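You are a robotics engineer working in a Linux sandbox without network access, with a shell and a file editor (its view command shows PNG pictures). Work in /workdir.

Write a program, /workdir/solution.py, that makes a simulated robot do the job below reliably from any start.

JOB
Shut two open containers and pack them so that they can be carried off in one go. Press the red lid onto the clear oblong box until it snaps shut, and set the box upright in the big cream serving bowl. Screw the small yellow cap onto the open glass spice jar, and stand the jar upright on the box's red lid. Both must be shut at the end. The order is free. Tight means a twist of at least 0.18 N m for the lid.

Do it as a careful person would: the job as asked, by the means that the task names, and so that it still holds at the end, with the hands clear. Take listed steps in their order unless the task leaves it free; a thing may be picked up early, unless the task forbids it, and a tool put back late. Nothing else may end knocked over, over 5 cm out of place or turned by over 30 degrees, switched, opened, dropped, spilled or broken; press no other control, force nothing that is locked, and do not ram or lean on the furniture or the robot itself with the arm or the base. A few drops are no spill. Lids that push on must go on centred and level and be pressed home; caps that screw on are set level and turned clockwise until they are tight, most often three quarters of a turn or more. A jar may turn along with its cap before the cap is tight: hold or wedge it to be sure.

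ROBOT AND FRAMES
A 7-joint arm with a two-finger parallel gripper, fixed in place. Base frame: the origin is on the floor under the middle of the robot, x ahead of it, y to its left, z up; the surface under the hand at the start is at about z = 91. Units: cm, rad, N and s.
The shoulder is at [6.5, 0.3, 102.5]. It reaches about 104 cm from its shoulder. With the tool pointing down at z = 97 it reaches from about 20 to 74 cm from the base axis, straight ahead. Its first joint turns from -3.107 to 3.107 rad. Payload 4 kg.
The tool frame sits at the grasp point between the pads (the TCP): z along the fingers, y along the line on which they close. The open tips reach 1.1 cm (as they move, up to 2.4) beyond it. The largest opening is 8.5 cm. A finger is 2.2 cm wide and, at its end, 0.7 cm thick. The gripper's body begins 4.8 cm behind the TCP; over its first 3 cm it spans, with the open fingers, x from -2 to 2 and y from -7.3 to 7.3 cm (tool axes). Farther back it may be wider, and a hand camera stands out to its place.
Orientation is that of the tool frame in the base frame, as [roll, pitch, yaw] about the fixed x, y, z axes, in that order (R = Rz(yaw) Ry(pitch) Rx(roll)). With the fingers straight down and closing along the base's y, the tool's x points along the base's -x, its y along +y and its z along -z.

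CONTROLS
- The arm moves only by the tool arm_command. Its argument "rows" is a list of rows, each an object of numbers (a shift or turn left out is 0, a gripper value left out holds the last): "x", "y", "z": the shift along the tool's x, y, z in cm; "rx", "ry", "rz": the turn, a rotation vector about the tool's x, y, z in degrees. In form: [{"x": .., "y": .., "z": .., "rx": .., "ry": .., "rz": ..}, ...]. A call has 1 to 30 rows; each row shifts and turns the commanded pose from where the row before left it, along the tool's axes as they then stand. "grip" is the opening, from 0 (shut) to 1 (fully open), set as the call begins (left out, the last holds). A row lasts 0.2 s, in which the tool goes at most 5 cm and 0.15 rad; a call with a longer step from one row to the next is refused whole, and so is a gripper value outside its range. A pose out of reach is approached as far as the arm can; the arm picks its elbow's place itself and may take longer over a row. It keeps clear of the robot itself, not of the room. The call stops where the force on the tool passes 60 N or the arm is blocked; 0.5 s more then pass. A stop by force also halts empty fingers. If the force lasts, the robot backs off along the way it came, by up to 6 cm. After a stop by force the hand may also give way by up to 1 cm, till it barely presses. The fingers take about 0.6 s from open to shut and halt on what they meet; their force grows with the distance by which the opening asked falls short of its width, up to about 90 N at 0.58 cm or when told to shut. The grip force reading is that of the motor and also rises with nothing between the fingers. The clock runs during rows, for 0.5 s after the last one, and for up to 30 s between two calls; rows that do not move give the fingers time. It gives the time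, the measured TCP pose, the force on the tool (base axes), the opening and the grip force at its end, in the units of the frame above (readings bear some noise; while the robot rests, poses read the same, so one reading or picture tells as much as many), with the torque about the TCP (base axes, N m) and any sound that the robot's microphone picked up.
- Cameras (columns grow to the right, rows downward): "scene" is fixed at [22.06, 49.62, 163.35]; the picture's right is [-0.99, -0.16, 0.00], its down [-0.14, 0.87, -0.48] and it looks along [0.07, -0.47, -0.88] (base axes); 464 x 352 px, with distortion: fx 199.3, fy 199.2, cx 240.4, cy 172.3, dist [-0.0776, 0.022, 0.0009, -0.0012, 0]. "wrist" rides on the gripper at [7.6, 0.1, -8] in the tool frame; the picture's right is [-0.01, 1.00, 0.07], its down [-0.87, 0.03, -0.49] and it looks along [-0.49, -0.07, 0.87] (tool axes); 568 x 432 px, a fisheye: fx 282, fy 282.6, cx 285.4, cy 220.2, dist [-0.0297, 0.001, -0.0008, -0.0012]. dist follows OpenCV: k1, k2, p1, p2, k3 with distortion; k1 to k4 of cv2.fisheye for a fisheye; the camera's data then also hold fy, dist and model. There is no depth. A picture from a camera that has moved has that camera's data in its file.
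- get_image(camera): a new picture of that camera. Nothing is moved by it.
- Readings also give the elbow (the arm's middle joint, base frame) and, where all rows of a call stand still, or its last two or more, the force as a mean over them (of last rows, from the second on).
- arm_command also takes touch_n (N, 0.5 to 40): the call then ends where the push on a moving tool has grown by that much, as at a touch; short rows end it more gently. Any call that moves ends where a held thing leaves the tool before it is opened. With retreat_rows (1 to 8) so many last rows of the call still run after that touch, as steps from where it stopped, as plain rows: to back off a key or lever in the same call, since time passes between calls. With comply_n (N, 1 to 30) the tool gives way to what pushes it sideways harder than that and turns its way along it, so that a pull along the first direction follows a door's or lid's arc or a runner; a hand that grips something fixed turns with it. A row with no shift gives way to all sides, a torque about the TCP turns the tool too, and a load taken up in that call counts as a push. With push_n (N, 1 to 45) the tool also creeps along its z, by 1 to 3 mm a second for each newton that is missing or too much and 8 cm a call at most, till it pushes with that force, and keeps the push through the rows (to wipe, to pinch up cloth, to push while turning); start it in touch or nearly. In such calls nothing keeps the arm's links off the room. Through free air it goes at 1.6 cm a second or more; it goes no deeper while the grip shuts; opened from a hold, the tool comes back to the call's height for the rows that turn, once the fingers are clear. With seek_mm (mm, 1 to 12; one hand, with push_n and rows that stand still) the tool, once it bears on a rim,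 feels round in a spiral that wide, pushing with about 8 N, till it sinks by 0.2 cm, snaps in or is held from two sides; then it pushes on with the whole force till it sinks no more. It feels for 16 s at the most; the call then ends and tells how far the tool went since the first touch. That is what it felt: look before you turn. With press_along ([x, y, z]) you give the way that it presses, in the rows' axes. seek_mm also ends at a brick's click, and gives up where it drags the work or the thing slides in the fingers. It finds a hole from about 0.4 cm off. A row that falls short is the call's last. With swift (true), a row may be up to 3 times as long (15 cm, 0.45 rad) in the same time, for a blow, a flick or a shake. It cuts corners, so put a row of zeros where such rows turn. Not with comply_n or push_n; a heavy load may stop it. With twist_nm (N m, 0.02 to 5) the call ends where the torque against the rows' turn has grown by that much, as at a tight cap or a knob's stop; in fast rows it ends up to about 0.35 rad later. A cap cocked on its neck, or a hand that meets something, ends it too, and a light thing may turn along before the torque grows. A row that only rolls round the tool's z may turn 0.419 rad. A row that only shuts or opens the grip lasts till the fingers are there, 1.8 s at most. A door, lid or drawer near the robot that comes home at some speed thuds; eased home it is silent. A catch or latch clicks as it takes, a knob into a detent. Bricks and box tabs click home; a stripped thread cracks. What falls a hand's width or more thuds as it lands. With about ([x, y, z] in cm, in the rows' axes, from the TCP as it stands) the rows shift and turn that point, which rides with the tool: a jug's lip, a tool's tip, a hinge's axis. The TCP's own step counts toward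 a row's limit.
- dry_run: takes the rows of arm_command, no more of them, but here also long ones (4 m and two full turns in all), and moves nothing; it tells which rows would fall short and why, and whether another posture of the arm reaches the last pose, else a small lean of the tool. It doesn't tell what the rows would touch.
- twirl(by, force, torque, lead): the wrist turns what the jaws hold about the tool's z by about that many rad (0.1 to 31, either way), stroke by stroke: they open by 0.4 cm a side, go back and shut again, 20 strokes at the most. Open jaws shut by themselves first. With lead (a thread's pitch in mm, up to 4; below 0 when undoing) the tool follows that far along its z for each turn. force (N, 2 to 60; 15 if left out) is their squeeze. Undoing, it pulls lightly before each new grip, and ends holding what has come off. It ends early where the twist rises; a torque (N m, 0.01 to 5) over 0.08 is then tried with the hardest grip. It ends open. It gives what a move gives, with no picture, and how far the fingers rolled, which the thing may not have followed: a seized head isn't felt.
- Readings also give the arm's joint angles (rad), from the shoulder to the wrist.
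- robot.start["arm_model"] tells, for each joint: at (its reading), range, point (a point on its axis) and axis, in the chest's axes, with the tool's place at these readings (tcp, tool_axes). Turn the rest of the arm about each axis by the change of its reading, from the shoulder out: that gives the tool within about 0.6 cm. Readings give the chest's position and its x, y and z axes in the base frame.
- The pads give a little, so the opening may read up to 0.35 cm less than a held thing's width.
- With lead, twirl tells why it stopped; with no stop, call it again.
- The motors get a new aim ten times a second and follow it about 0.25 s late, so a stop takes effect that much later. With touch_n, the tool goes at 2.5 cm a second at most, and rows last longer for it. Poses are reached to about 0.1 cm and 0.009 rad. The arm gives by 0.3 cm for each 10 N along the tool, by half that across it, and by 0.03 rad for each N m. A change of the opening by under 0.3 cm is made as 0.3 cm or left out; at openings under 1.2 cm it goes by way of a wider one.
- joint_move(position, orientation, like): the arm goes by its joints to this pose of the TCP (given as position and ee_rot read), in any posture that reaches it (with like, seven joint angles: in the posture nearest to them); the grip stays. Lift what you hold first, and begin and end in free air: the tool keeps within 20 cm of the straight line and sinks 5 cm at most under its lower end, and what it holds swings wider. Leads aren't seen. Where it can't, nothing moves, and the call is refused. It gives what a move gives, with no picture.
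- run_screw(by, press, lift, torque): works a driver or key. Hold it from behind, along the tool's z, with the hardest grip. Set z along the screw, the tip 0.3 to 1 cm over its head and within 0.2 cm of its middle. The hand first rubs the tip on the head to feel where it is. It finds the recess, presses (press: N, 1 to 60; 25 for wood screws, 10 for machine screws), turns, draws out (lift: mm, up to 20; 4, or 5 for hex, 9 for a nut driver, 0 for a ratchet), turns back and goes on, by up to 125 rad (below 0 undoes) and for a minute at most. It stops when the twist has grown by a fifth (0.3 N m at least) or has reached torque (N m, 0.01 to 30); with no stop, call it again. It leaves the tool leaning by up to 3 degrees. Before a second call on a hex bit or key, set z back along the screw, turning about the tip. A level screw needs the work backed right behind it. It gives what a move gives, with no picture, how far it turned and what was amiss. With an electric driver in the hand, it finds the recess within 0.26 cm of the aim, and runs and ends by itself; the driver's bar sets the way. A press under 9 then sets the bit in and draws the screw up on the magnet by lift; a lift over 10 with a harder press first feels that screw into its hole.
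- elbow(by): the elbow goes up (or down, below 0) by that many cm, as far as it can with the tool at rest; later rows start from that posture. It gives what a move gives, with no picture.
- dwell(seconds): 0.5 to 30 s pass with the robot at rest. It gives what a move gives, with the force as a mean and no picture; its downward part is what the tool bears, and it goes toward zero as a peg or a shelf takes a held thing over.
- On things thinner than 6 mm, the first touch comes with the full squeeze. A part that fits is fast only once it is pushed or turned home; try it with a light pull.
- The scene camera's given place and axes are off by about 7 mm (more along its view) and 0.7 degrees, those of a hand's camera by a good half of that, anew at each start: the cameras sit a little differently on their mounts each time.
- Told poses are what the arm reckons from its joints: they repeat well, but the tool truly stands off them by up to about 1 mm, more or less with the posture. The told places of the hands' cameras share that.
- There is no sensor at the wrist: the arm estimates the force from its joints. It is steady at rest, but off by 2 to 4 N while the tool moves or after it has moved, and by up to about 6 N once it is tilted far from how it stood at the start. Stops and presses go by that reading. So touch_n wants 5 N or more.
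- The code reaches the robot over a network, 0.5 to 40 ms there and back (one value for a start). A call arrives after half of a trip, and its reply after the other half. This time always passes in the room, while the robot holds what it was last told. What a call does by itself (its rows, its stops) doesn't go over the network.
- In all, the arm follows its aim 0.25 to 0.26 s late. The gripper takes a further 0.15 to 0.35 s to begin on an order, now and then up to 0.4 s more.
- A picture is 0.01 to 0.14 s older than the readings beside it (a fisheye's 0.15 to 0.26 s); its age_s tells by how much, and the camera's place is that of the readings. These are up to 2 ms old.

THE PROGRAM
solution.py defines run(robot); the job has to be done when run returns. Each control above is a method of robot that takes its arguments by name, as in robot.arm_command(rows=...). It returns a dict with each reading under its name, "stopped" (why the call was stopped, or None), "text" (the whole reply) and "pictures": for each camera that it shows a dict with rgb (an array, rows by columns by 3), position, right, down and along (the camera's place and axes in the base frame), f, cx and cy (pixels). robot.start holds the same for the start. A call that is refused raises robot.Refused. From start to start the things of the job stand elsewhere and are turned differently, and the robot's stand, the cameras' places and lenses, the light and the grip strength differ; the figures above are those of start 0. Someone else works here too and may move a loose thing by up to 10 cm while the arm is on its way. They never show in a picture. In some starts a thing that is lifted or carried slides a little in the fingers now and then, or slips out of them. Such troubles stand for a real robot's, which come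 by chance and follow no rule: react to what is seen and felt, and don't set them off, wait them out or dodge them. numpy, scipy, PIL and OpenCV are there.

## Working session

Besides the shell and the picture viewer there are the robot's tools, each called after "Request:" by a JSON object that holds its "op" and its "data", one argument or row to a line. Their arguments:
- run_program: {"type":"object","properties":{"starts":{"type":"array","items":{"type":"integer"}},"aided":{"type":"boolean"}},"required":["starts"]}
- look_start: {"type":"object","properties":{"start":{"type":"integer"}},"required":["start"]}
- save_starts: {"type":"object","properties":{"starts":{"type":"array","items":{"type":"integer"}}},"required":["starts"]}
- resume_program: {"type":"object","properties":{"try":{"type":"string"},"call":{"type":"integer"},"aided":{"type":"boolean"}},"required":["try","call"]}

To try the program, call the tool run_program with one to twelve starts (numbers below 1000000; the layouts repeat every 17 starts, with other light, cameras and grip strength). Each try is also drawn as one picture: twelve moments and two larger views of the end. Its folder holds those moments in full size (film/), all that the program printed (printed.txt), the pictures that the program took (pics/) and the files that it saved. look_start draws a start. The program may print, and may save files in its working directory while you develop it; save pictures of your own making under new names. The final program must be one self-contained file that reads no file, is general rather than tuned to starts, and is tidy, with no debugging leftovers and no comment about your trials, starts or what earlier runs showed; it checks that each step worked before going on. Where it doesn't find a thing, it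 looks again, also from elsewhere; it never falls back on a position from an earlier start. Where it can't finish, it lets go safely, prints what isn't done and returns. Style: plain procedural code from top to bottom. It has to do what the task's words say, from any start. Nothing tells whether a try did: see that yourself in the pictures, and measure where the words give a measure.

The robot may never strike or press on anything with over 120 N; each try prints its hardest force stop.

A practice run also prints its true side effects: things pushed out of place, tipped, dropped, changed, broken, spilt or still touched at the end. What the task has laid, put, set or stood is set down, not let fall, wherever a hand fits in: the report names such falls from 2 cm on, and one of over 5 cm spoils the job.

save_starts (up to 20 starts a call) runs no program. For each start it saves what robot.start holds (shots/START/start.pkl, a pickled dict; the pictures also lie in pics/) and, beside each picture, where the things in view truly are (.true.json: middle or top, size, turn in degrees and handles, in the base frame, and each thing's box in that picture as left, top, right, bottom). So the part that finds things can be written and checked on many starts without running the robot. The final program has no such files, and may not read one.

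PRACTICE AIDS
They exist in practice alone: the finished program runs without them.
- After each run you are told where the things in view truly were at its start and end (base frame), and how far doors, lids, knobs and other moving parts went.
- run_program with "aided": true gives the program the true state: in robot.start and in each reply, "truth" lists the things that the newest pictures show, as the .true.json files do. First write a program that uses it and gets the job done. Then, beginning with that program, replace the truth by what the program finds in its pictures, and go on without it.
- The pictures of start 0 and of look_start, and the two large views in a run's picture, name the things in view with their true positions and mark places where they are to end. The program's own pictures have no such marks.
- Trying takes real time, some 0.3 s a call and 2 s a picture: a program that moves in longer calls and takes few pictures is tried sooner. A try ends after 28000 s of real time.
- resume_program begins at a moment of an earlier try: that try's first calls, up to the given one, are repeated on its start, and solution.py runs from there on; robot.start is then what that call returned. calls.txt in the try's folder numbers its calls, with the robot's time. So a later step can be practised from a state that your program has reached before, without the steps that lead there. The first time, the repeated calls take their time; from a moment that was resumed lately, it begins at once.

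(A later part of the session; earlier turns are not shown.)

Request:
{"op": "run_program", "data": {
  "starts": [212,213,214,215,216,217,218,219,220,221,222,223]
}}

```text
start 212: the program ran to its end; ended at 700 s after 305 calls; force stops 0; side effects: none; picture: runs/086_start212/film.png
truly, at the start (base frame, cm): food box middle [54.9, 5.1, 94.7], turned 122.0 degrees; serving bowl top [53.9, -28.8, 92.4], turned -19.0 degrees; cumin jar middle [72.9, -4.1, 96.6], turned -131.0 degrees; lid middle [55.3, 24.8, 93.5], turned -90.0 degrees; lid middle [46.5, -6.2, 92.5], turned -113.0 degrees; serving bowl middle [53.9, -28.8, 96.6], turned -19.0 degrees; pepper mill head middle [71.7, 18.4, 105.9], turned to 0.0 degrees (shut 0.0, open 360.0); pepper mill middle [71.7, 18.4, 97.6], turned -135.0 degrees
truly, at the end (base frame, cm): food box middle [53.7, -28.9, 97.1], turned 179.0 degrees; cumin jar middle [53.9, -28.9, 105.5], turned 13.0 degrees; lid middle [53.8, -28.9, 100.0], turned -1.0 degrees; lid middle [54.0, -28.8, 109.9], turned 76.0 degrees; serving bowl middle [53.8, -28.8, 96.6], turned -19.0 degrees
truly, parts that move: pepper mill head turns from 0 (shut) to 360 (open) degrees: 0 at the start, 0 to 0 on the way, 0 at the end; citrus press lever turns from 143 (shut) to 0 (open) degrees: -0 at the start, -0 to -0 on the way, -0 at the end
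Done.

start 213: the program ran to its end; ended at 709 s after 309 calls; force stops 0; side effects: none; picture: runs/086_start213/film.png
truly, at the start (base frame, cm): food box middle [46.9, 2.5, 93.8], turned -9.0 degrees; serving bowl top [47.3, -48.8, 91.6], turned 81.0 degrees; cumin jar middle [60.3, -8.0, 95.8], turned -126.0 degrees; lid middle [48.0, 18.8, 92.6], turned -92.0 degrees; pepper mill head middle [67.2, 9.1, 105.1], turned to 0.0 degrees (shut 0.0, open 360.0); pepper mill middle [67.2, 9.1, 96.7], turned -135.0 degrees; salt shaker middle [75.3, 3.6, 95.2], turned -58.0 degrees; lid middle [49.2, -19.8, 91.7], turned -122.0 degrees; potato masher middle [75.0, 21.8, 93.8], turned 95.0 degrees
truly, at the end (base frame, cm): food box middle [47.0, -48.9, 96.2], turned 0.0 degrees; cumin jar middle [47.0, -48.6, 104.6], turned 29.0 degrees; lid middle [47.0, -48.8, 99.2], turned -180.0 degrees; lid middle [47.0, -48.6, 109.0], turned 93.0 degrees; serving bowl middle [47.0, -48.7, 95.8], turned 81.0 degrees
truly, parts that move: pepper mill head turns from 0 (shut) to 360 (open) degrees: 0 at the start, 0 to 0 on the way, 0 at the end; citrus press lever turns from 143 (shut) to 0 (open) degrees: -0 at the start, -0 to -0 on the way, -0 at the end; kitchen scale tare button slides from 0 (shut) to 2 (open) mm: -0 at the start, -0 to -0 on the way, -0 at the end
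Done.

start 214: the program ran to its end; ended at 755 s after 326 calls; force stops 0; side effects: none; picture: runs/086_start214/film.png
truly, at the start (base frame, cm): food box middle [64.8, -10.9, 93.6], turned 175.0 degrees; serving bowl top [58.4, -37.2, 91.4], turned -97.0 degrees; cumin jar middle [50.2, -4.4, 95.6], turned 64.0 degrees; lid middle [53.7, 17.7, 92.4], turned -64.0 degrees; lid middle [48.6, -18.3, 91.5], turned -56.0 degrees; pepper mill head middle [65.3, 7.3, 104.9], turned to 0.0 degrees (shut 0.0, open 360.0); pepper mill middle [65.3, 7.3, 96.6], turned -73.0 degrees; serving bowl middle [58.4, -37.2, 95.6], turned -97.0 degrees
truly, at the end (base frame, cm): food box middle [58.3, -37.1, 96.1], turned -179.0 degrees; cumin jar middle [58.5, -37.2, 104.4], turned -136.0 degrees; lid middle [58.4, -37.1, 99.0], turned 1.0 degrees; lid middle [58.5, -37.3, 108.9], turned 103.0 degrees; serving bowl middle [58.4, -37.2, 95.6], turned -97.0 degrees; pepper mill head middle [65.3, 7.3, 104.9], turned to 0.0 degrees (shut 0.0, open 360.0); pepper mill middle [65.3, 7.3, 96.6], turned -73.0 degrees
truly, parts that move: pepper mill head turns from 0 (shut) to 360 (open) degrees: 0 at the start, 0 to 0 on the way, 0 at the end; citrus press lever turns from 143 (shut) to 0 (open) degrees: -0 at the start, -0 to -0 on the way, -0 at the end
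Done.

start 215: the program ran to its end; ended at 695 s after 307 calls; force stops 0; side effects: none; picture: runs/086_start215/film.png
truly, at the start (base frame, cm): food box middle [53.8, 12.4, 93.2], turned 17.0 degrees; cumin jar middle [78.0, -8.5, 95.2], turned -99.0 degrees; lid middle [57.8, 32.8, 92.0], turned -88.0 degrees
truly, at the end (base frame, cm): food box middle [59.9, -31.7, 95.7], turned 1.0 degrees; cumin jar middle [60.2, -31.9, 104.0], turned 33.0 degrees; lid middle [59.9, -31.8, 98.6], turned -179.0 degrees; lid middle [60.3, -31.9, 108.5], turned 124.0 degrees; serving bowl middle [60.0, -31.8, 95.2], turned -79.0 degrees
truly, parts that move: pepper mill head turns from 0 (shut) to 360 (open) degrees: 0 at the start, 0 to 0 on the way, 0 at the end; citrus press lever turns from 143 (shut) to 0 (open) degrees: -0 at the start, -0 to -0 on the way, -0 at the end
Done.

start 216: the program ran to its end; ended at 791 s after 343 calls; force stops 0; side effects: none; picture: runs/086_start216/film.png
truly, at the start (base frame, cm): food box middle [55.0, 0.2, 93.8], turned 23.0 degrees; serving bowl top [51.0, -44.5, 91.6], turned -107.0 degrees; cumin jar middle [72.7, -15.8, 95.8], turned 95.0 degrees; lid middle [61.4, 20.5, 92.6], turned -120.0 degrees; lid middle [50.5, -13.4, 91.7], turned -125.0 degrees; pepper mill head middle [72.6, 9.1, 105.1], turned to 0.0 degrees (shut 0.0, open 360.0); pepper mill middle [72.6, 9.1, 96.7], turned -124.0 degrees; salt shaker middle [82.5, 1.9, 95.2], turned -62.0 degrees
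truly, at the end (base frame, cm): food box middle [50.8, -44.5, 96.2], turned 3.0 degrees; cumin jar middle [51.4, -44.5, 104.5], turned -118.0 degrees; lid middle [50.9, -44.5, 99.1], turned 3.0 degrees; lid middle [51.6, -44.5, 108.9], turned 146.0 degrees; serving bowl middle [51.1, -44.5, 95.8], turned -107.0 degrees
truly, parts that move: pepper mill head turns from 0 (shut) to 360 (open) degrees: 0 at the start, 0 to 0 on the way, 0 at the end; citrus press lever turns from 143 (shut) to 0 (open) degrees: -0 at the start, -0 to -0 on the way, -0 at the end
Trouble in shut_box: stopped in row 4: the held thing left the tool; the commanded pose is now the measured one
Done.

start 217: the program ran to its end; ended at 804 s after 350 calls; force stops 0; side effects: none; picture: runs/086_start217/film.png
truly, at the start (base frame, cm): food box middle [63.1, 1.2, 93.0], turned -13.0 degrees; serving bowl top [54.7, -30.8, 90.8], turned -1.0 degrees; cumin jar middle [49.7, -0.8, 95.0], turned -105.0 degrees; lid middle [61.8, 21.9, 91.9], turned -68.0 degrees
truly, at the end (base frame, cm): cumin jar middle [54.7, -30.8, 103.8], turned 21.0 degrees; lid middle [54.6, -30.8, 98.4], turned -1.0 degrees; lid middle [54.8, -30.8, 108.3], turned 42.0 degrees; serving bowl middle [54.7, -30.8, 95.0], turned -1.0 degrees
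truly, parts that move: pepper mill head turns from 0 (shut) to 360 (open) degrees: 0 at the start, 0 to 0 on the way, 0 at the end; citrus press lever turns from 143 (shut) to 0 (open) degrees: -0 at the start, -0 to -0 on the way, -0 at the end
Trouble in shut_box: the lid slipped out of the fingers
Done.

start 218: the program ran to its end; ended at 760 s after 349 calls; force stops 0; side effects: none; picture: runs/086_start218/film.png
truly, at the start (base frame, cm): food box middle [49.2, 3.4, 94.4], turned 76.0 degrees; serving bowl top [48.8, -48.8, 92.1], turned -131.0 degrees; cumin jar middle [67.2, -20.8, 96.3], turned -180.0 degrees; lid middle [56.2, 22.1, 93.2], turned -142.0 degrees; pepper mill head middle [65.9, 8.3, 105.6], turned to 0.0 degrees (shut 0.0, open 360.0); pepper mill middle [65.9, 8.3, 97.3], turned -47.0 degrees; salt shaker middle [69.2, -2.0, 95.7], turned -92.0 degrees; lid middle [52.6, -13.9, 92.2], turned -116.0 degrees; potato masher middle [76.2, 27.0, 94.3], turned 88.0 degrees
truly, at the end (base frame, cm): food box middle [48.6, -48.8, 96.8], turned 0.0 degrees; cumin jar middle [48.8, -49.1, 105.1], turned -25.0 degrees; lid middle [48.7, -48.9, 99.7], turned 0.0 degrees; lid middle [48.9, -49.2, 109.6], turned 54.0 degrees; serving bowl middle [48.8, -48.8, 96.3], turned -131.0 degrees
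truly, parts that move: pepper mill head turns from 0 (shut) to 360 (open) degrees: 0 at the start, 0 to 0 on the way, 0 at the end; citrus press lever turns from 143 (shut) to 0 (open) degrees: -0 at the start, -0 to -0 on the way, -0 at the end; kitchen scale tare button slides from 0 (shut) to 2 (open) mm: -0 at the start, -0 to -0 on the way, -0 at the end
Done.

start 219: the program ran to its end; ended at 989 s after 436 calls; force stops 0; side effects: none; picture: runs/086_start219/film.png
truly, at the start (base frame, cm): food box middle [51.1, 8.8, 93.9], turned -161.0 degrees; serving bowl top [53.2, -31.2, 91.7], turned 71.0 degrees; cumin jar middle [79.6, -5.7, 95.9], turned 114.0 degrees; lid middle [49.9, 34.0, 92.7], turned -47.0 degrees; serving bowl middle [53.2, -31.2, 95.9], turned 71.0 degrees; lid middle [50.5, -12.6, 91.8], turned -116.0 degrees; sponge middle [70.1, -49.0, 92.5]
truly, at the end (base frame, cm): food box middle [53.1, -31.2, 96.3], turned -179.0 degrees; cumin jar middle [53.1, -31.1, 104.6], turned -78.0 degrees; lid middle [53.1, -31.2, 99.2], turned 1.0 degrees; lid middle [53.2, -31.2, 109.1], turned -153.0 degrees; serving bowl middle [53.2, -31.2, 95.9], turned 71.0 degrees
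truly, parts that move: pepper mill head turns from 0 (shut) to 360 (open) degrees: 0 at the start, 0 to 0 on the way, 0 at the end; citrus press lever turns from 143 (shut) to 0 (open) degrees: -0 at the start, -0 to -0 on the way, -0 at the end
Trouble in shut_box: stopped in row 24: the held thing left the tool; the commanded pose is now the measured one
Trouble in shut_box: the arm fell short of its aim
Done.

start 220: the program ran to its end; ended at 867 s after 377 calls; force stops 0; side effects: none; picture: runs/086_start220/film.png
truly, at the start (base frame, cm): food box middle [72.0, 3.9, 93.9], turned 149.0 degrees; serving bowl top [50.4, -24.5, 91.7], turned -77.0 degrees; cumin jar middle [71.7, -23.2, 95.9], turned -83.0 degrees; lid middle [52.9, 27.9, 92.8], turned -42.0 degrees; lid middle [47.6, -1.4, 91.8], turned -97.0 degrees; serving bowl middle [50.4, -24.5, 95.9], turned -77.0 degrees; pepper mill head middle [66.5, 22.5, 105.2], turned to 0.0 degrees (shut 0.0, open 360.0); pepper mill middle [66.5, 22.5, 96.9], turned -96.0 degrees
truly, at the end (base frame, cm): food box middle [50.1, -24.5, 96.4], turned 179.0 degrees; cumin jar middle [50.3, -24.5, 104.7], turned 173.0 degrees; lid middle [50.2, -24.5, 99.3], turned -1.0 degrees; lid middle [50.4, -24.5, 109.2], turned 129.0 degrees; serving bowl middle [50.3, -24.5, 95.9], turned -77.0 degrees
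truly, parts that move: pepper mill head turns from 0 (shut) to 360 (open) degrees: 0 at the start, 0 to 0 on the way, 0 at the end; kitchen scale tare button slides from 0 (shut) to 2 (open) mm: -0 at the start, -0 to -0 on the way, -0 at the end; citrus press lever turns from 143 (shut) to 0 (open) degrees: -0 at the start, -0 to -0 on the way, -0 at the end
Trouble in tighten: stopped in row 5: the held thing left the tool; the commanded pose is now the measured one
Trouble in shut_box: stopped in row 28: the held thing left the tool; the commanded pose is now the measured one
Done.

start 221: the program ran to its end; ended at 747 s after 330 calls; force stops 0; side effects: none; picture: runs/086_start221/film.png
truly, at the start (base frame, cm): food box middle [70.9, 6.1, 94.0], turned -81.0 degrees; cumin jar middle [50.4, 13.0, 96.0], turned -9.0 degrees; lid middle [49.5, 41.2, 92.8], turned -108.0 degrees; lid middle [47.0, -0.4, 91.9], turned -37.0 degrees; serving bowl middle [57.6, -26.8, 96.0], turned 74.0 degrees; pepper mill head middle [64.9, 25.2, 105.3], turned to 0.0 degrees (shut 0.0, open 360.0); salt shaker middle [68.6, 18.7, 95.4], turned -56.0 degrees
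truly, at the end (base frame, cm): food box middle [57.3, -26.9, 96.4], turned 0.0 degrees; cumin jar middle [57.4, -26.7, 104.8], turned 129.0 degrees; lid middle [57.3, -26.8, 99.3], turned -180.0 degrees; lid middle [57.5, -26.5, 109.2], turned 176.0 degrees; serving bowl middle [57.4, -26.8, 96.0], turned 74.0 degrees
truly, parts that move: pepper mill head turns from 0 (shut) to 360 (open) degrees: 0 at the start, 0 to 0 on the way, 0 at the end; kitchen scale tare button slides from 0 (shut) to 2 (open) mm: -0 at the start, -0 to -0 on the way, -0 at the end; citrus press lever turns from 143 (shut) to 0 (open) degrees: -0 at the start, -0 to -0 on the way, -0 at the end
Done.

start 222: the program ran to its end; ended at 739 s after 324 calls; force stops 0; side effects: none; picture: runs/086_start222/film.png
truly, at the start (base frame, cm): food box middle [46.9, -0.8, 93.9], turned -48.0 degrees; serving bowl top [48.7, -35.9, 91.6], turned 86.0 degrees; cumin jar middle [72.9, -30.3, 95.8], turned 149.0 degrees; lid middle [48.8, 18.6, 92.7], turned -56.0 degrees; lid middle [45.5, -17.3, 91.7], turned -106.0 degrees; serving bowl middle [48.7, -35.9, 95.8], turned 86.0 degrees; salt shaker middle [64.8, 4.8, 95.2], turned -116.0 degrees; pepper mill head middle [74.0, 10.7, 105.2], turned to 0.0 degrees (shut 0.0, open 360.0); pepper mill middle [74.0, 10.7, 96.8], turned -69.0 degrees
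truly, at the end (base frame, cm): food box middle [48.6, -36.0, 96.3], turned -2.0 degrees; cumin jar middle [48.9, -35.8, 104.6], turned -38.0 degrees; lid middle [48.7, -35.9, 99.2], turned -2.0 degrees; lid middle [49.0, -35.8, 109.1], turned -109.0 degrees; serving bowl middle [48.7, -35.9, 95.8], turned 86.0 degrees
truly, parts that move: pepper mill head turns from 0 (shut) to 360 (open) degrees: 0 at the start, 0 to 0 on the way, 0 at the end; citrus press lever turns from 143 (shut) to 0 (open) degrees: -0 at the start, -0 to -0 on the way, -0 at the end; kitchen scale tare button slides from 0 (shut) to 2 (open) mm: -0 at the start, -0 to -0 on the way, -0 at the end
Done.

start 223: the program ran to its end; ended at 900 s after 369 calls; force stops 0; side effects: none; picture: runs/086_start223/film.png
truly, at the start (base frame, cm): food box middle [53.2, 7.3, 94.3], turned -89.0 degrees; serving bowl top [53.5, -27.3, 92.1], turned -95.0 degrees; cumin jar middle [66.1, -6.3, 96.3], turned -65.0 degrees; lid middle [48.4, 34.8, 93.1], turned -120.0 degrees; serving bowl middle [53.5, -27.3, 96.3], turned -95.0 degrees; lid middle [42.2, -2.1, 92.2], turned -57.0 degrees
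truly, at the end (base frame, cm): food box middle [53.6, -27.4, 96.7], turned 179.0 degrees; cumin jar middle [53.7, -27.5, 105.1], turned 83.0 degrees; lid middle [53.6, -27.4, 99.6], turned 179.0 degrees; lid middle [53.7, -27.5, 109.5], turned 135.0 degrees; serving bowl middle [53.7, -27.4, 96.3], turned -96.0 degrees; pepper mill head middle [61.0, 18.7, 105.6], turned to 0.0 degrees (shut 0.0, open 360.0)
truly, parts that move: pepper mill head turns from 0 (shut) to 360 (open) degrees: 0 at the start, 0 to 0 on the way, 0 at the end; citrus press lever turns from 143 (shut) to 0 (open) degrees: -0 at the start, -0 to -0 on the way, -0 at the end
Trouble in stow_jar: stopped in row 9: the held thing left the tool; the commanded pose is now the measured one
Done.
```

View /workdir/runs/086_start219/film.png

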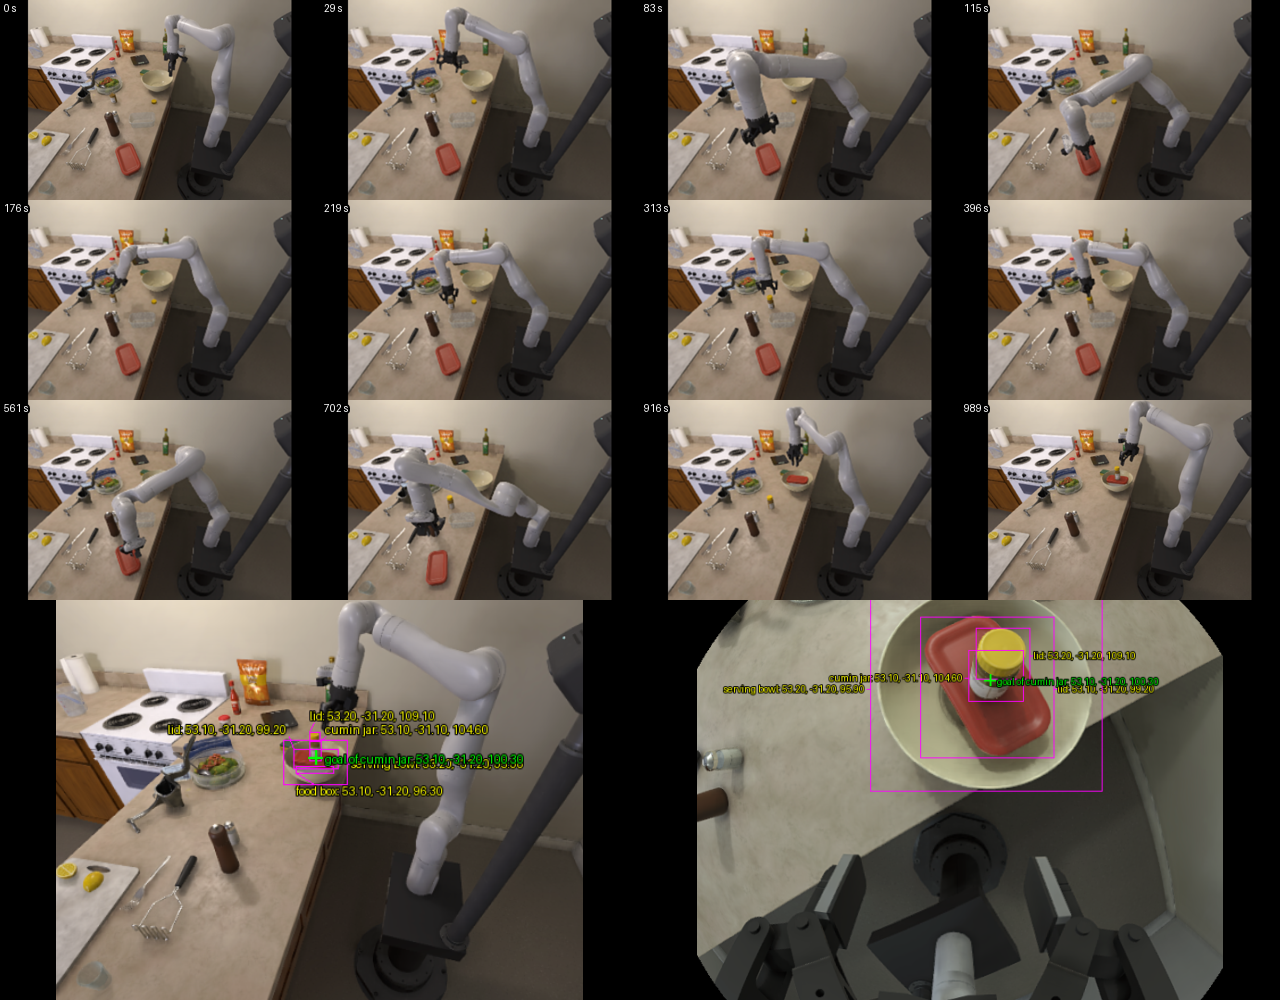

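View /workdir/runs/086_start223/film.png

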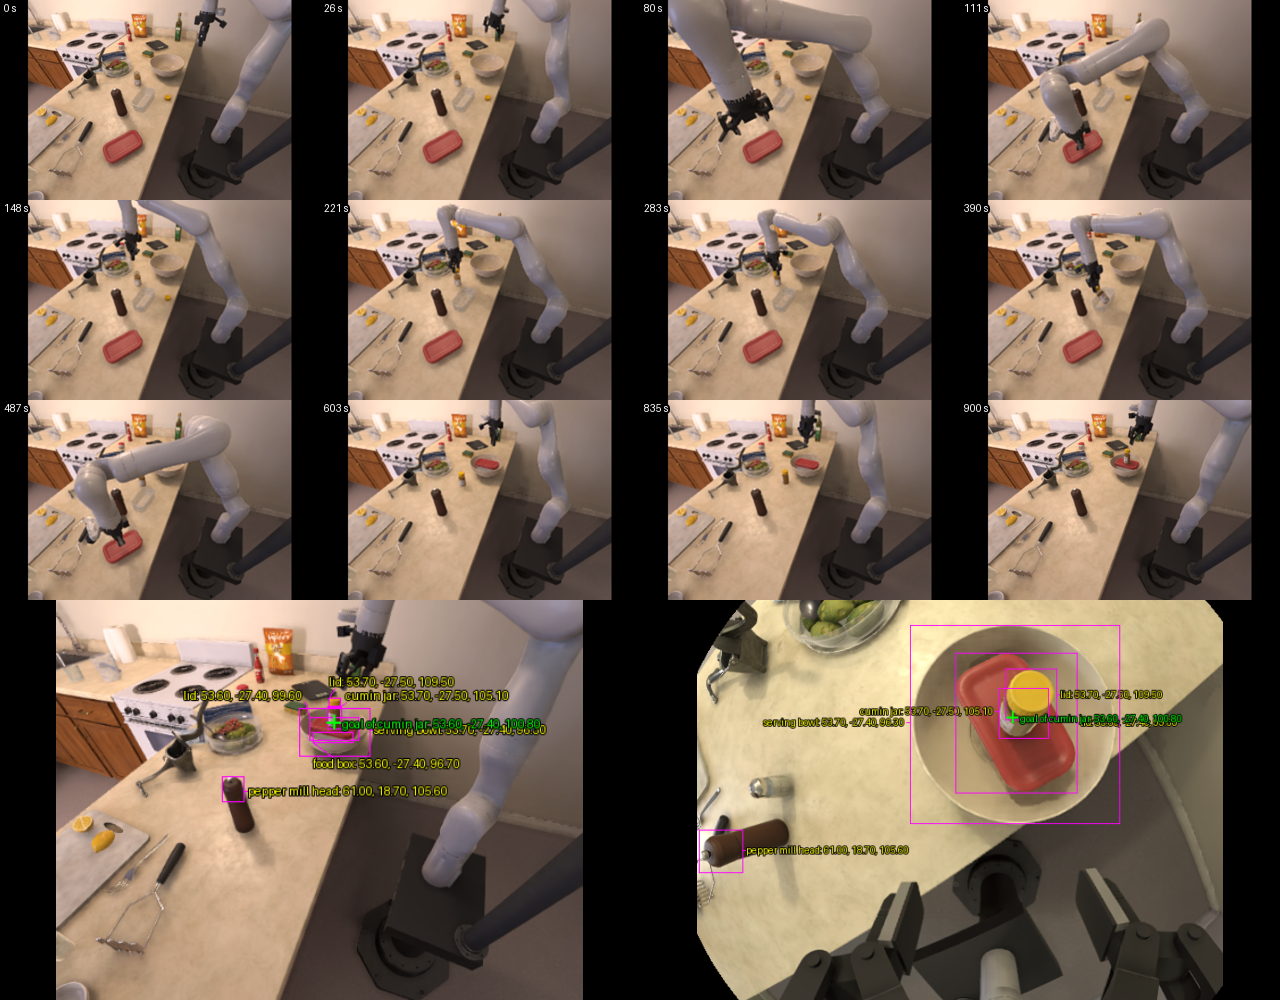

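```bash
cd /workdir && cp solution.py dev/final_086.py && cp -r src dev/src_086 && ls runs/086_start219 runs/086_start219/film && grep -n -i -E "stopped|snap|thud|crack|click" runs/086_start219/calls.txt | cut -c1-220 | head -50; head -5 runs/086_start219/calls.txt | cut -c1-300
```

```text
runs/086_start219:
calls.txt
film
film.png
pics
printed.txt
solution.py

runs/086_start219/film:
00_0s.png
01_29s.png
02_83s.png
03_115s.png
04_176s.png
05_219s.png
06_313s.png
07_396s.png
08_561s.png
09_702s.png
10_916s.png
11_989s.png
1 1.5 s arm_command
2 9.1 s joint_move
3 13.9 s arm_command
4 13.9 s get_image
5 16.5 s arm_command
```

Request:
{"op": "run_program", "data": {
  "starts": [224,225,226,227,228,229,230,231,232,233,234,235]
}}

```text
start 224: the program ran to its end; ended at 744 s after 327 calls; force stops 0; side effects: none; picture: runs/087_start224/film.png
truly, at the start (base frame, cm): food box middle [49.3, 12.7, 94.7], turned 85.0 degrees; serving bowl top [54.2, -21.2, 92.5], turned 88.0 degrees; cumin jar middle [70.7, 9.2, 96.7], turned 56.0 degrees; lid middle [49.5, 34.4, 93.5], turned -120.0 degrees; lid middle [49.8, -3.1, 92.6], turned -42.0 degrees; serving bowl middle [54.2, -21.2, 96.7], turned 88.0 degrees; pepper mill head middle [64.7, 22.6, 106.0], turned to 0.0 degrees (shut 0.0, open 360.0); pepper mill middle [64.7, 22.6, 97.6], turned -32.0 degrees
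truly, at the end (base frame, cm): food box middle [54.0, -21.2, 97.1], turned 0.0 degrees; serving bowl top [54.2, -21.2, 92.5], turned 88.0 degrees; cumin jar middle [54.2, -21.2, 105.5], turned -172.0 degrees; lid middle [54.1, -21.2, 100.0], turned 0.0 degrees; lid middle [54.3, -21.2, 109.9], turned -105.0 degrees; serving bowl middle [54.2, -21.2, 96.7], turned 88.0 degrees
truly, parts that move: pepper mill head turns from 0 (shut) to 360 (open) degrees: 0 at the start, 0 to 0 on the way, 0 at the end; kitchen scale tare button slides from 0 (shut) to 2 (open) mm: -0 at the start, -0 to -0 on the way, -0 at the end; citrus press lever turns from 143 (shut) to 0 (open) degrees: -0 at the start, -0 to -0 on the way, -0 at the end
Done.

start 225: the program ran to its end; ended at 749 s after 321 calls; force stops 0; side effects: none; picture: runs/087_start225/film.png
truly, at the start (base frame, cm): food box middle [60.2, -2.5, 93.8], turned 91.0 degrees; cumin jar middle [70.2, -5.9, 95.8], turned 1.0 degrees; lid middle [42.7, 30.0, 92.6], turned -102.0 degrees; pepper mill head middle [66.2, 19.4, 105.1], turned to 0.0 degrees (shut 0.0, open 360.0)
truly, at the end (base frame, cm): food box middle [47.4, -40.6, 96.2], turned -179.0 degrees; cumin jar middle [47.6, -40.6, 104.6], turned 86.0 degrees; lid middle [47.5, -40.5, 99.1], turned -179.0 degrees; lid middle [47.6, -40.5, 109.0], turned -123.0 degrees; serving bowl middle [47.5, -40.4, 95.8], turned 175.0 degrees
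truly, parts that move: pepper mill head turns from 0 (shut) to 360 (open) degrees: 0 at the start, 0 to 0 on the way, 0 at the end; citrus press lever turns from 143 (shut) to 0 (open) degrees: -0 at the start, -0 to -0 on the way, -0 at the end
Done.

start 226: the program ran to its end; ended at 673 s after 298 calls; force stops 0; side effects: none; picture: runs/087_start226/film.png
truly, at the start (base frame, cm): food box middle [54.8, 5.7, 94.8], turned -145.0 degrees; serving bowl top [50.1, -36.2, 92.6], turned 98.0 degrees; cumin jar middle [64.6, -15.3, 96.8], turned 79.0 degrees; lid middle [51.0, 25.7, 93.6], turned -66.0 degrees; serving bowl middle [50.1, -36.2, 96.8], turned 98.0 degrees; lid middle [53.9, -9.5, 92.7], turned -78.0 degrees
truly, at the end (base frame, cm): food box middle [50.1, -36.2, 97.3], turned -179.0 degrees; cumin jar middle [50.0, -36.2, 105.6], turned -82.0 degrees; lid middle [50.1, -36.2, 100.2], turned -179.0 degrees; lid middle [50.1, -36.1, 110.1], turned 78.0 degrees; serving bowl middle [50.1, -36.2, 96.8], turned 98.0 degrees
truly, parts that move: pepper mill head turns from 0 (shut) to 360 (open) degrees: 0 at the start, 0 to 0 on the way, 0 at the end; kitchen scale tare button slides from 0 (shut) to 2 (open) mm: -0 at the start, -0 to -0 on the way, -0 at the end; citrus press lever turns from 143 (shut) to 0 (open) degrees: -0 at the start, -0 to -0 on the way, -0 at the end
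Done.

start 227: the program ran to its end; ended at 739 s after 330 calls; force stops 0; side effects: none; picture: runs/087_start227/film.png
truly, at the start (base frame, cm): food box middle [60.1, -0.6, 93.2], turned 87.0 degrees; serving bowl top [55.8, -30.0, 91.0], turned -6.0 degrees; cumin jar middle [47.3, 7.7, 95.2], turned 43.0 degrees; lid middle [59.5, 26.0, 92.0], turned -55.0 degrees; serving bowl middle [55.8, -30.0, 95.2], turned -6.0 degrees; lid middle [48.4, -12.1, 91.1], turned -80.0 degrees
truly, at the end (base frame, cm): food box middle [55.7, -30.1, 95.6], turned 0.0 degrees; serving bowl top [55.8, -30.0, 91.0], turned -6.0 degrees; cumin jar middle [55.8, -29.8, 104.0], turned 171.0 degrees; lid middle [55.7, -30.0, 98.5], turned 0.0 degrees; lid middle [55.8, -29.7, 108.4], turned 64.0 degrees; serving bowl middle [55.8, -30.0, 95.2], turned -6.0 degrees
truly, parts that move: pepper mill head turns from 0 (shut) to 360 (open) degrees: 0 at the start, 0 to 0 on the way, 0 at the end; citrus press lever turns from 143 (shut) to 0 (open) degrees: -0 at the start, -0 to -0 on the way, -0 at the end
Done.

start 228: the program ran to its end; ended at 754 s after 333 calls; force stops 0; side effects: none; picture: runs/087_start228/film.png
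truly, at the start (base frame, cm): food box middle [44.4, 3.2, 93.2], turned 88.0 degrees; serving bowl top [47.3, -36.0, 91.0], turned 167.0 degrees; cumin jar middle [77.8, -8.2, 95.2], turned 39.0 degrees; lid middle [46.7, 23.1, 92.0], turned -78.0 degrees; lid middle [44.8, -13.4, 91.1], turned -125.0 degrees; salt shaker middle [66.9, 6.3, 94.6], turned -140.0 degrees; serving bowl middle [47.3, -36.0, 95.2], turned 167.0 degrees; pepper mill head middle [66.5, 19.1, 104.5], turned to 0.0 degrees (shut 0.0, open 360.0); pepper mill middle [66.5, 19.1, 96.1], turned -97.0 degrees
truly, at the end (base frame, cm): food box middle [47.1, -35.9, 95.6], turned 1.0 degrees; cumin jar middle [47.3, -36.1, 104.0], turned 180.0 degrees; lid middle [47.2, -35.9, 98.5], turned -179.0 degrees; lid middle [47.4, -36.1, 108.4], turned -14.0 degrees; serving bowl middle [47.3, -36.0, 95.2], turned 167.0 degrees
truly, parts that move: pepper mill head turns from 0 (shut) to 360 (open) degrees: 0 at the start, 0 to 0 on the way, 0 at the end; citrus press lever turns from 143 (shut) to 0 (open) degrees: -0 at the start, -0 to -0 on the way, -0 at the end
Done.

start 229: the program ran to its end; ended at 1026 s after 430 calls; force stops 0; side effects: none; picture: runs/087_start229/film.png
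truly, at the start (base frame, cm): food box middle [54.9, 5.1, 94.7], turned 122.0 degrees; serving bowl top [53.9, -28.8, 92.4], turned -19.0 degrees; cumin jar middle [72.9, -4.1, 96.6], turned -131.0 degrees; lid middle [55.3, 24.8, 93.5], turned -90.0 degrees; lid middle [46.5, -6.2, 92.5], turned -113.0 degrees; serving bowl middle [53.9, -28.8, 96.6], turned -19.0 degrees; pepper mill head middle [71.7, 18.4, 105.9], turned to 0.0 degrees (shut 0.0, open 360.0); pepper mill middle [71.7, 18.4, 97.6], turned -135.0 degrees; salt shaker middle [80.3, 8.8, 96.0], turned -95.0 degrees
truly, at the end (base frame, cm): food box middle [53.5, -28.6, 97.1], turned 1.0 degrees; serving bowl top [53.7, -28.8, 92.4], turned -19.0 degrees; cumin jar middle [53.8, -28.7, 105.5], turned 44.0 degrees; lid middle [53.6, -28.7, 100.0], turned -179.0 degrees; lid middle [53.9, -28.8, 109.9], turned 109.0 degrees; serving bowl middle [53.7, -28.8, 96.6], turned -19.0 degrees
truly, parts that move: pepper mill head turns from 0 (shut) to 360 (open) degrees: 0 at the start, 0 to 0 on the way, 0 at the end; citrus press lever turns from 143 (shut) to 0 (open) degrees: -0 at the start, -0 to -0 on the way, -0 at the end
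Trouble in shut_box: the box has moved
Trouble in let_go: stopped in row 20: the held thing left the tool; the commanded pose is now the measured one
Trouble in shut_box: stopped in row 1: the held thing left the tool; the commanded pose is now the measured one
Trouble in shut_box: stopped in row 4: the held thing left the tool; the commanded pose is now the measured one
Done.

start 230: the program ran to its end; ended at 1177 s after 494 calls; force stops 0; side effects: none; picture: runs/087_start230/film.png
truly, at the start (base frame, cm): food box middle [46.9, 2.5, 93.8], turned -9.0 degrees; serving bowl top [47.3, -48.8, 91.6], turned 81.0 degrees; cumin jar middle [60.3, -8.0, 95.8], turned -126.0 degrees; lid middle [48.0, 18.8, 92.6], turned -92.0 degrees; lid middle [49.2, -19.8, 91.7], turned -122.0 degrees; serving bowl middle [47.3, -48.8, 95.8], turned 81.0 degrees
truly, at the end (base frame, cm): food box middle [47.0, -48.9, 96.2], turned 0.0 degrees; cumin jar middle [47.1, -48.9, 104.6], turned 20.0 degrees; lid middle [47.0, -48.9, 99.2], turned 0.0 degrees; lid middle [47.1, -48.8, 109.1], turned 122.0 degrees; serving bowl middle [47.0, -48.9, 95.8], turned 81.0 degrees
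truly, parts that move: pepper mill head turns from 0 (shut) to 360 (open) degrees: 0 at the start, 0 to 0 on the way, 0 at the end; citrus press lever turns from 143 (shut) to 0 (open) degrees: -0 at the start, -0 to -0 on the way, -0 at the end; kitchen scale tare button slides from 0 (shut) to 2 (open) mm: -0 at the start, -0 to -0 on the way, -0 at the end
Trouble in lay_cap: stopped in row 5: the held thing left the tool; the commanded pose is now the measured one
Trouble in shut_box: stopped in row 5: the held thing left the tool; the commanded pose is now the measured one
Trouble in shut_box: stopped in row 13: the held thing left the tool; the commanded pose is now the measured one
Trouble in shut_box: stopped in row 26: the held thing left the tool; the commanded pose is now the measured one
Done.

start 231: the program ran to its end; ended at 670 s after 302 calls; force stops 0; side effects: none; picture: runs/087_start231/film.png
truly, at the start (base frame, cm): food box middle [64.8, -10.9, 93.6], turned 175.0 degrees; serving bowl top [58.4, -37.2, 91.4], turned -97.0 degrees; cumin jar middle [50.2, -4.4, 95.6], turned 64.0 degrees; lid middle [53.7, 17.7, 92.4], turned -64.0 degrees; pepper mill head middle [65.3, 7.3, 104.9], turned to 0.0 degrees (shut 0.0, open 360.0); pepper mill middle [65.3, 7.3, 96.6], turned -73.0 degrees; potato masher middle [73.1, 23.7, 93.6], turned 64.0 degrees
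truly, at the end (base frame, cm): food box middle [58.3, -37.1, 96.1], turned -179.0 degrees; cumin jar middle [58.4, -37.2, 104.4], turned -132.0 degrees; lid middle [58.4, -37.2, 99.0], turned 1.0 degrees; lid middle [58.5, -37.3, 108.9], turned 152.0 degrees; serving bowl middle [58.4, -37.2, 95.6], turned -97.0 degrees; pepper mill head middle [65.3, 7.3, 104.9], turned to 0.0 degrees (shut 0.0, open 360.0); pepper mill middle [65.3, 7.3, 96.6], turned -73.0 degrees
truly, parts that move: pepper mill head turns from 0 (shut) to 360 (open) degrees: 0 at the start, 0 to 0 on the way, 0 at the end; citrus press lever turns from 143 (shut) to 0 (open) degrees: -0 at the start, -0 to -0 on the way, -0 at the end
Done.

start 232: the program ran to its end; ended at 708 s after 310 calls; force stops 0; side effects: none; picture: runs/087_start232/film.png
truly, at the start (base frame, cm): food box middle [53.8, 12.4, 93.2], turned 17.0 degrees; serving bowl top [60.0, -31.8, 91.0], turned -79.0 degrees; cumin jar middle [78.0, -8.5, 95.2], turned -99.0 degrees; lid middle [57.8, 32.8, 92.0], turned -88.0 degrees; lid middle [55.6, -5.8, 91.1], turned -128.0 degrees; serving bowl middle [60.0, -31.8, 95.2], turned -79.0 degrees; pepper mill head middle [68.4, 18.9, 104.5], turned to 0.0 degrees (shut 0.0, open 360.0); pepper mill middle [68.4, 18.9, 96.1], turned -42.0 degrees; salt shaker middle [79.5, 11.2, 94.6], turned -91.0 degrees
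truly, at the end (base frame, cm): food box middle [59.9, -31.9, 95.7], turned 2.0 degrees; cumin jar middle [59.9, -31.7, 104.0], turned 29.0 degrees; lid middle [60.0, -31.9, 98.6], turned -178.0 degrees; lid middle [59.9, -31.6, 108.5], turned 121.0 degrees; serving bowl middle [60.0, -31.8, 95.2], turned -79.0 degrees
truly, parts that move: pepper mill head turns from 0 (shut) to 360 (open) degrees: 0 at the start, 0 to 0 on the way, 0 at the end; citrus press lever turns from 143 (shut) to 0 (open) degrees: -0 at the start, -0 to -0 on the way, -0 at the end
Done.

start 233: the program ran to its end; ended at 824 s after 368 calls; force stops 0; side effects: none; picture: runs/087_start233/film.png
truly, at the start (base frame, cm): food box middle [55.0, 0.2, 93.8], turned 23.0 degrees; serving bowl top [51.0, -44.5, 91.6], turned -107.0 degrees; cumin jar middle [72.7, -15.8, 95.8], turned 95.0 degrees; lid middle [61.4, 20.5, 92.6], turned -120.0 degrees; lid middle [50.5, -13.4, 91.7], turned -125.0 degrees; serving bowl middle [51.0, -44.5, 95.8], turned -107.0 degrees; pepper mill head middle [72.6, 9.1, 105.1], turned to 0.0 degrees (shut 0.0, open 360.0)
truly, at the end (base frame, cm): food box middle [50.9, -44.3, 96.2], turned 2.0 degrees; cumin jar middle [51.1, -44.4, 104.5], turned -160.0 degrees; lid middle [51.0, -44.4, 99.1], turned -178.0 degrees; lid middle [51.2, -44.5, 109.0], turned 146.0 degrees; serving bowl middle [51.0, -44.5, 95.8], turned -107.0 degrees
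truly, parts that move: pepper mill head turns from 0 (shut) to 360 (open) degrees: 0 at the start, 0 to 0 on the way, 0 at the end; citrus press lever turns from 143 (shut) to 0 (open) degrees: -0 at the start, -0 to -0 on the way, -0 at the end
Trouble in shut_box: stopped in row 30: the held thing left the tool; the commanded pose is now the measured one
Trouble in shut_box: the lid slipped out of the fingers
Done.

start 234: the program ran to its end; ended at 781 s after 352 calls; force stops 0; side effects: none; picture: runs/087_start234/film.png
truly, at the start (base frame, cm): food box middle [63.1, 1.2, 93.0], turned -13.0 degrees; serving bowl top [54.7, -30.8, 90.8], turned -1.0 degrees; cumin jar middle [49.7, -0.8, 95.0], turned -105.0 degrees; lid middle [61.8, 21.8, 91.9], turned -68.0 degrees
truly, at the end (base frame, cm): cumin jar middle [54.8, -30.7, 103.9], turned 10.0 degrees; lid middle [54.6, -30.7, 98.4], turned 180.0 degrees; lid middle [54.8, -30.7, 108.3], turned -163.0 degrees; serving bowl middle [54.7, -30.8, 95.0], turned -1.0 degrees
truly, parts that move: pepper mill head turns from 0 (shut) to 360 (open) degrees: 0 at the start, 0 to 0 on the way, 0 at the end; citrus press lever turns from 143 (shut) to 0 (open) degrees: -0 at the start, -0 to -0 on the way, -0 at the end
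Trouble in lay_cap: the jar has moved
Done.

start 235: the program ran to its end; ended at 774 s after 335 calls; force stops 0; side effects: none; picture: runs/087_start235/film.png
truly, at the start (base frame, cm): food box middle [49.2, 3.4, 94.4], turned 76.0 degrees; serving bowl top [48.8, -48.8, 92.1], turned -131.0 degrees; cumin jar middle [67.2, -20.8, 96.3], turned -180.0 degrees; lid middle [56.2, 22.1, 93.2], turned -142.0 degrees; pepper mill head middle [65.9, 8.3, 105.6], turned to 0.0 degrees (shut 0.0, open 360.0); lid middle [52.6, -13.9, 92.2], turned -116.0 degrees; pepper mill middle [65.9, 8.3, 97.3], turned -47.0 degrees; salt shaker middle [69.2, -2.0, 95.7], turned -92.0 degrees
truly, at the end (base frame, cm): food box middle [48.5, -48.9, 96.8], turned -180.0 degrees; cumin jar middle [48.8, -48.6, 105.1], turned -19.0 degrees; lid middle [48.6, -48.8, 99.7], turned 0.0 degrees; lid middle [48.9, -48.5, 109.6], turned 45.0 degrees; serving bowl middle [48.8, -48.8, 96.3], turned -131.0 degrees
truly, parts that move: pepper mill head turns from 0 (shut) to 360 (open) degrees: 0 at the start, 0 to 0 on the way, 0 at the end; citrus press lever turns from 143 (shut) to 0 (open) degrees: -0 at the start, -0 to -0 on the way, -0 at the end; kitchen scale tare button slides from 0 (shut) to 2 (open) mm: -0 at the start, -0 to -0 on the way, -0 at the end
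Done.
```

```bash
cd /workdir && python - <<'E'
import glob
from PIL import Image, ImageDraw
fs=sorted(glob.glob('runs/086_start*/film.png')+glob.glob('runs/087_start*/film.png'))
W,H=290,220
out=Image.new('RGB',(6*W,4*H))
for i,f in enumerate(fs):
    im=Image.open(f).convert('RGB').crop((697,600,1223,1000)).resize((W,H))
    ImageDraw.Draw(im).text((3,3),f.split('start')[1][:3],fill='white')
    out.paste(im,((i%6)*W,(i//6)*H))
out.save('dev/ends.png')
E
cmp solution.py dev/final_086.py && cmp solution.py runs/087_start235/solution.py && echo unchanged; python dev/lint.py; grep -n -E "dev_|DEV|truth|open\(|pickle|imread|imwrite|start [0-9]|trial|TODO|#D" solution.py; grep -n "#" solution.py | cut -c1-150; awk 'length>120' solution.py | wc -l; sed -n '/^# -* seeing/,/^# -* moving/p' solution.py | head -5; grep -c -E "^class " solution.py; cat runs/08[67]_start*/printed.txt | sed 's/row [0-9]*/row N/' | sort | uniq -c
```

```text
unchanged
undefined set()
see 1547 print(f"Trouble in {step.__name__}: {trouble}")
see 1569 print("Not done: " + ", ".join(undone) if undone else "Done.")
23:# Outlines as half length, half width and corner radius; heights of the tops over the counter.
27:ALIKE = {"lid": 180, "box": 180, "cap": 15, "jar": 15}    # turns after which a thing looks the same
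29:BOX_IN_BOWL = 2.35          # how high over the counter the bowl's wall bears the box
30:SKIRT, TAB = 1.68, 1.0      # depth of the lid's skirt, and of its two end tabs below that
31:RIM, RECESS = 1.2, 0.37     # width of the lid's raised rim, and depth of the flat inside it
32:FLOOR = 0.35                # height of the box's floor
33:FLANGE = 0.45               # how far the box's bright flange lies under its top
34:SPICE = 3.0                 # how far under the jar's lip the spice shows
35:TIPPED = 15                 # a thing that leans more than this has fallen over
36:TALLEST = 19                # clutter is mapped up to this height
40:arm = {}       # the newest readings, and what the hand holds
41:things = {}    # each thing's pose
42:tall = {}      # each thing's present height from foot to top
43:world = {}     # the counter's height and edge, the clutter on it, and the camera's mount
50:# ---------------------------------------------------------------- geometry
157:# ---------------------------------------------------------------- pictures
241:# ---------------------------------------------------------------- finding things
482:# ---------------------------------------------------------------- reach and room
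613:# ---------------------------------------------------------------- moving
690:# ---------------------------------------------------------------- looking
693:# The hand's bearing and distance from the shoulder, its lean and its turn for each picture of the counter.
873:# ---------------------------------------------------------------- taking and putting
875:HOVER = 2.0      # from this height things are lowered slowly
876:SKIM = 1.0       # the open jar is carried this low, so that it can't fall over and spill
877:SQUEEZE = 0.3    # by this much the opening falls short of a carried thing's width
1168:# ---------------------------------------------------------------- the jar
1170:PROP = 39    # the jar's lean when it lies crosswise in the open box
1171:# The arm's own friction counts as up to 0.2 N m, so that much more is asked for than the 0.18 N m that are tight.
1173:# The cap has a millimetre of play on the neck. Where it lands on the lip, it is lifted and set this far aside.
1372:# ---------------------------------------------------------------- the box
1374:# The lid's way onto the box: along, across, its top over the box's, roll and pitch. The lid has hardly any play,
1375:# so first an end tab and then one side of the skirt hook over the light box and draw it into line.
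1465:# ---------------------------------------------------------------- packing
0
1
     24 Done.
      1 Trouble in lay_cap: stopped in row N: the held thing left the tool; the commanded pose is now the measured one
      1 Trouble in lay_cap: the jar has moved
      1 Trouble in let_go: stopped in row N: the held thing left the tool; the commanded pose is now the measured one
      9 Trouble in shut_box: stopped in row N: the held thing left the tool; the commanded pose is now the measured one
      1 Trouble in shut_box: the arm fell short of its aim
      1 Trouble in shut_box: the box has moved
      2 Trouble in shut_box: the lid slipped out of the fingers
      1 Trouble in stow_jar: stopped in row N: the held thing left the tool; the commanded pose is now the measured one
      1 Trouble in tighten: stopped in row N: the held thing left the tool; the commanded pose is now the measured one
```

View /workdir/dev/ends.png

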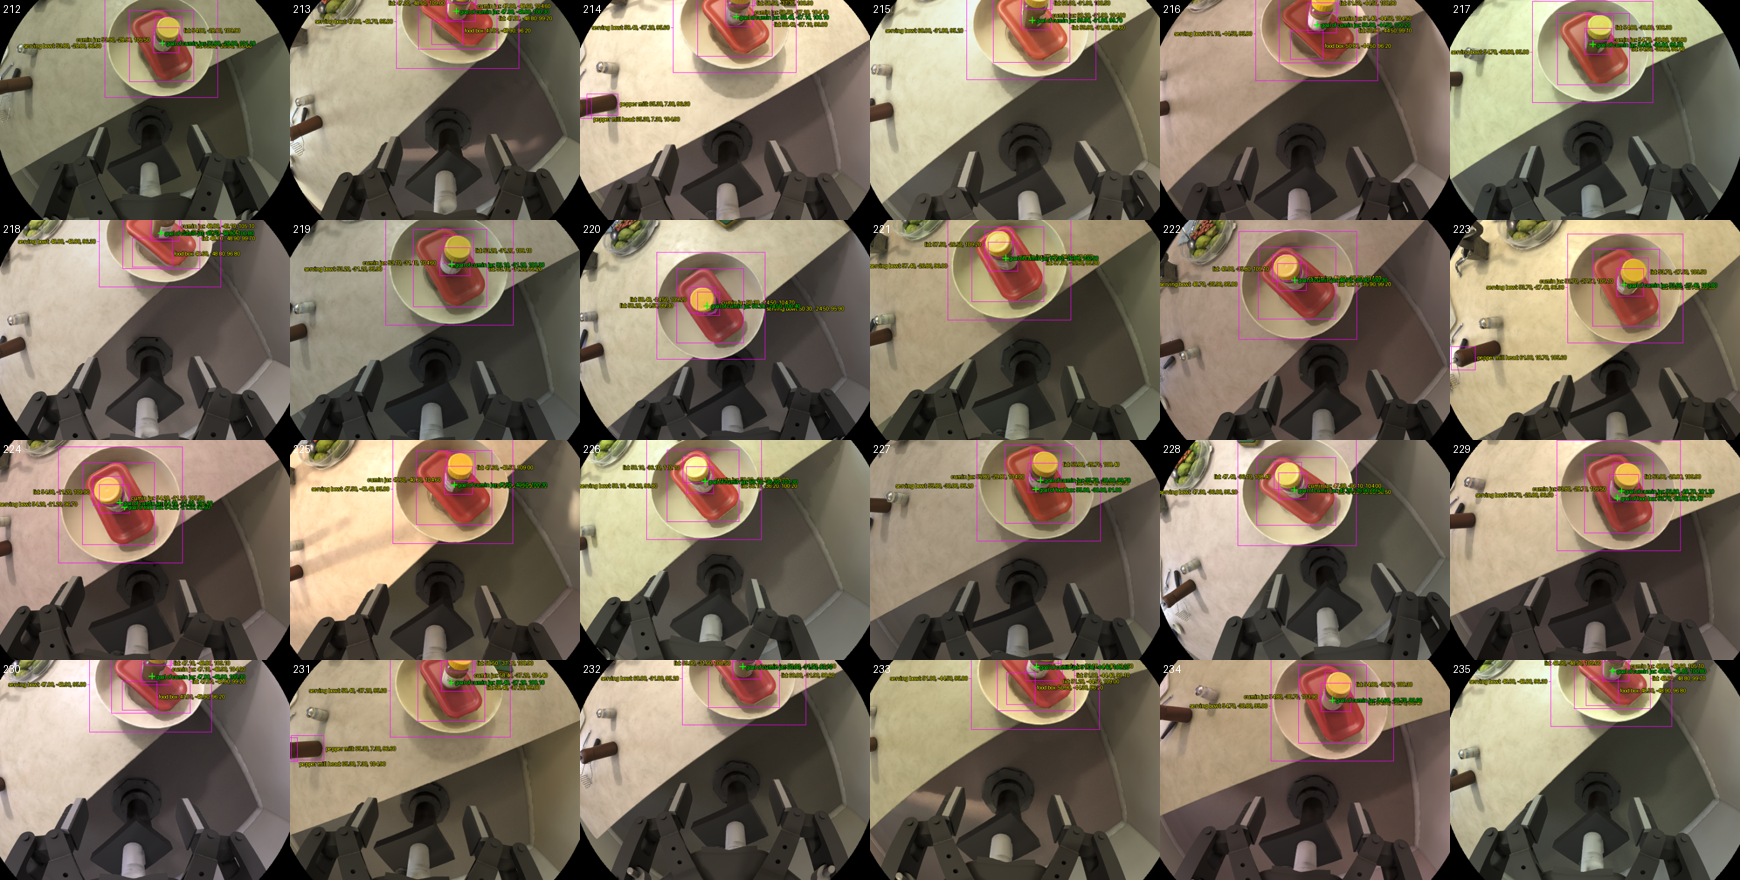

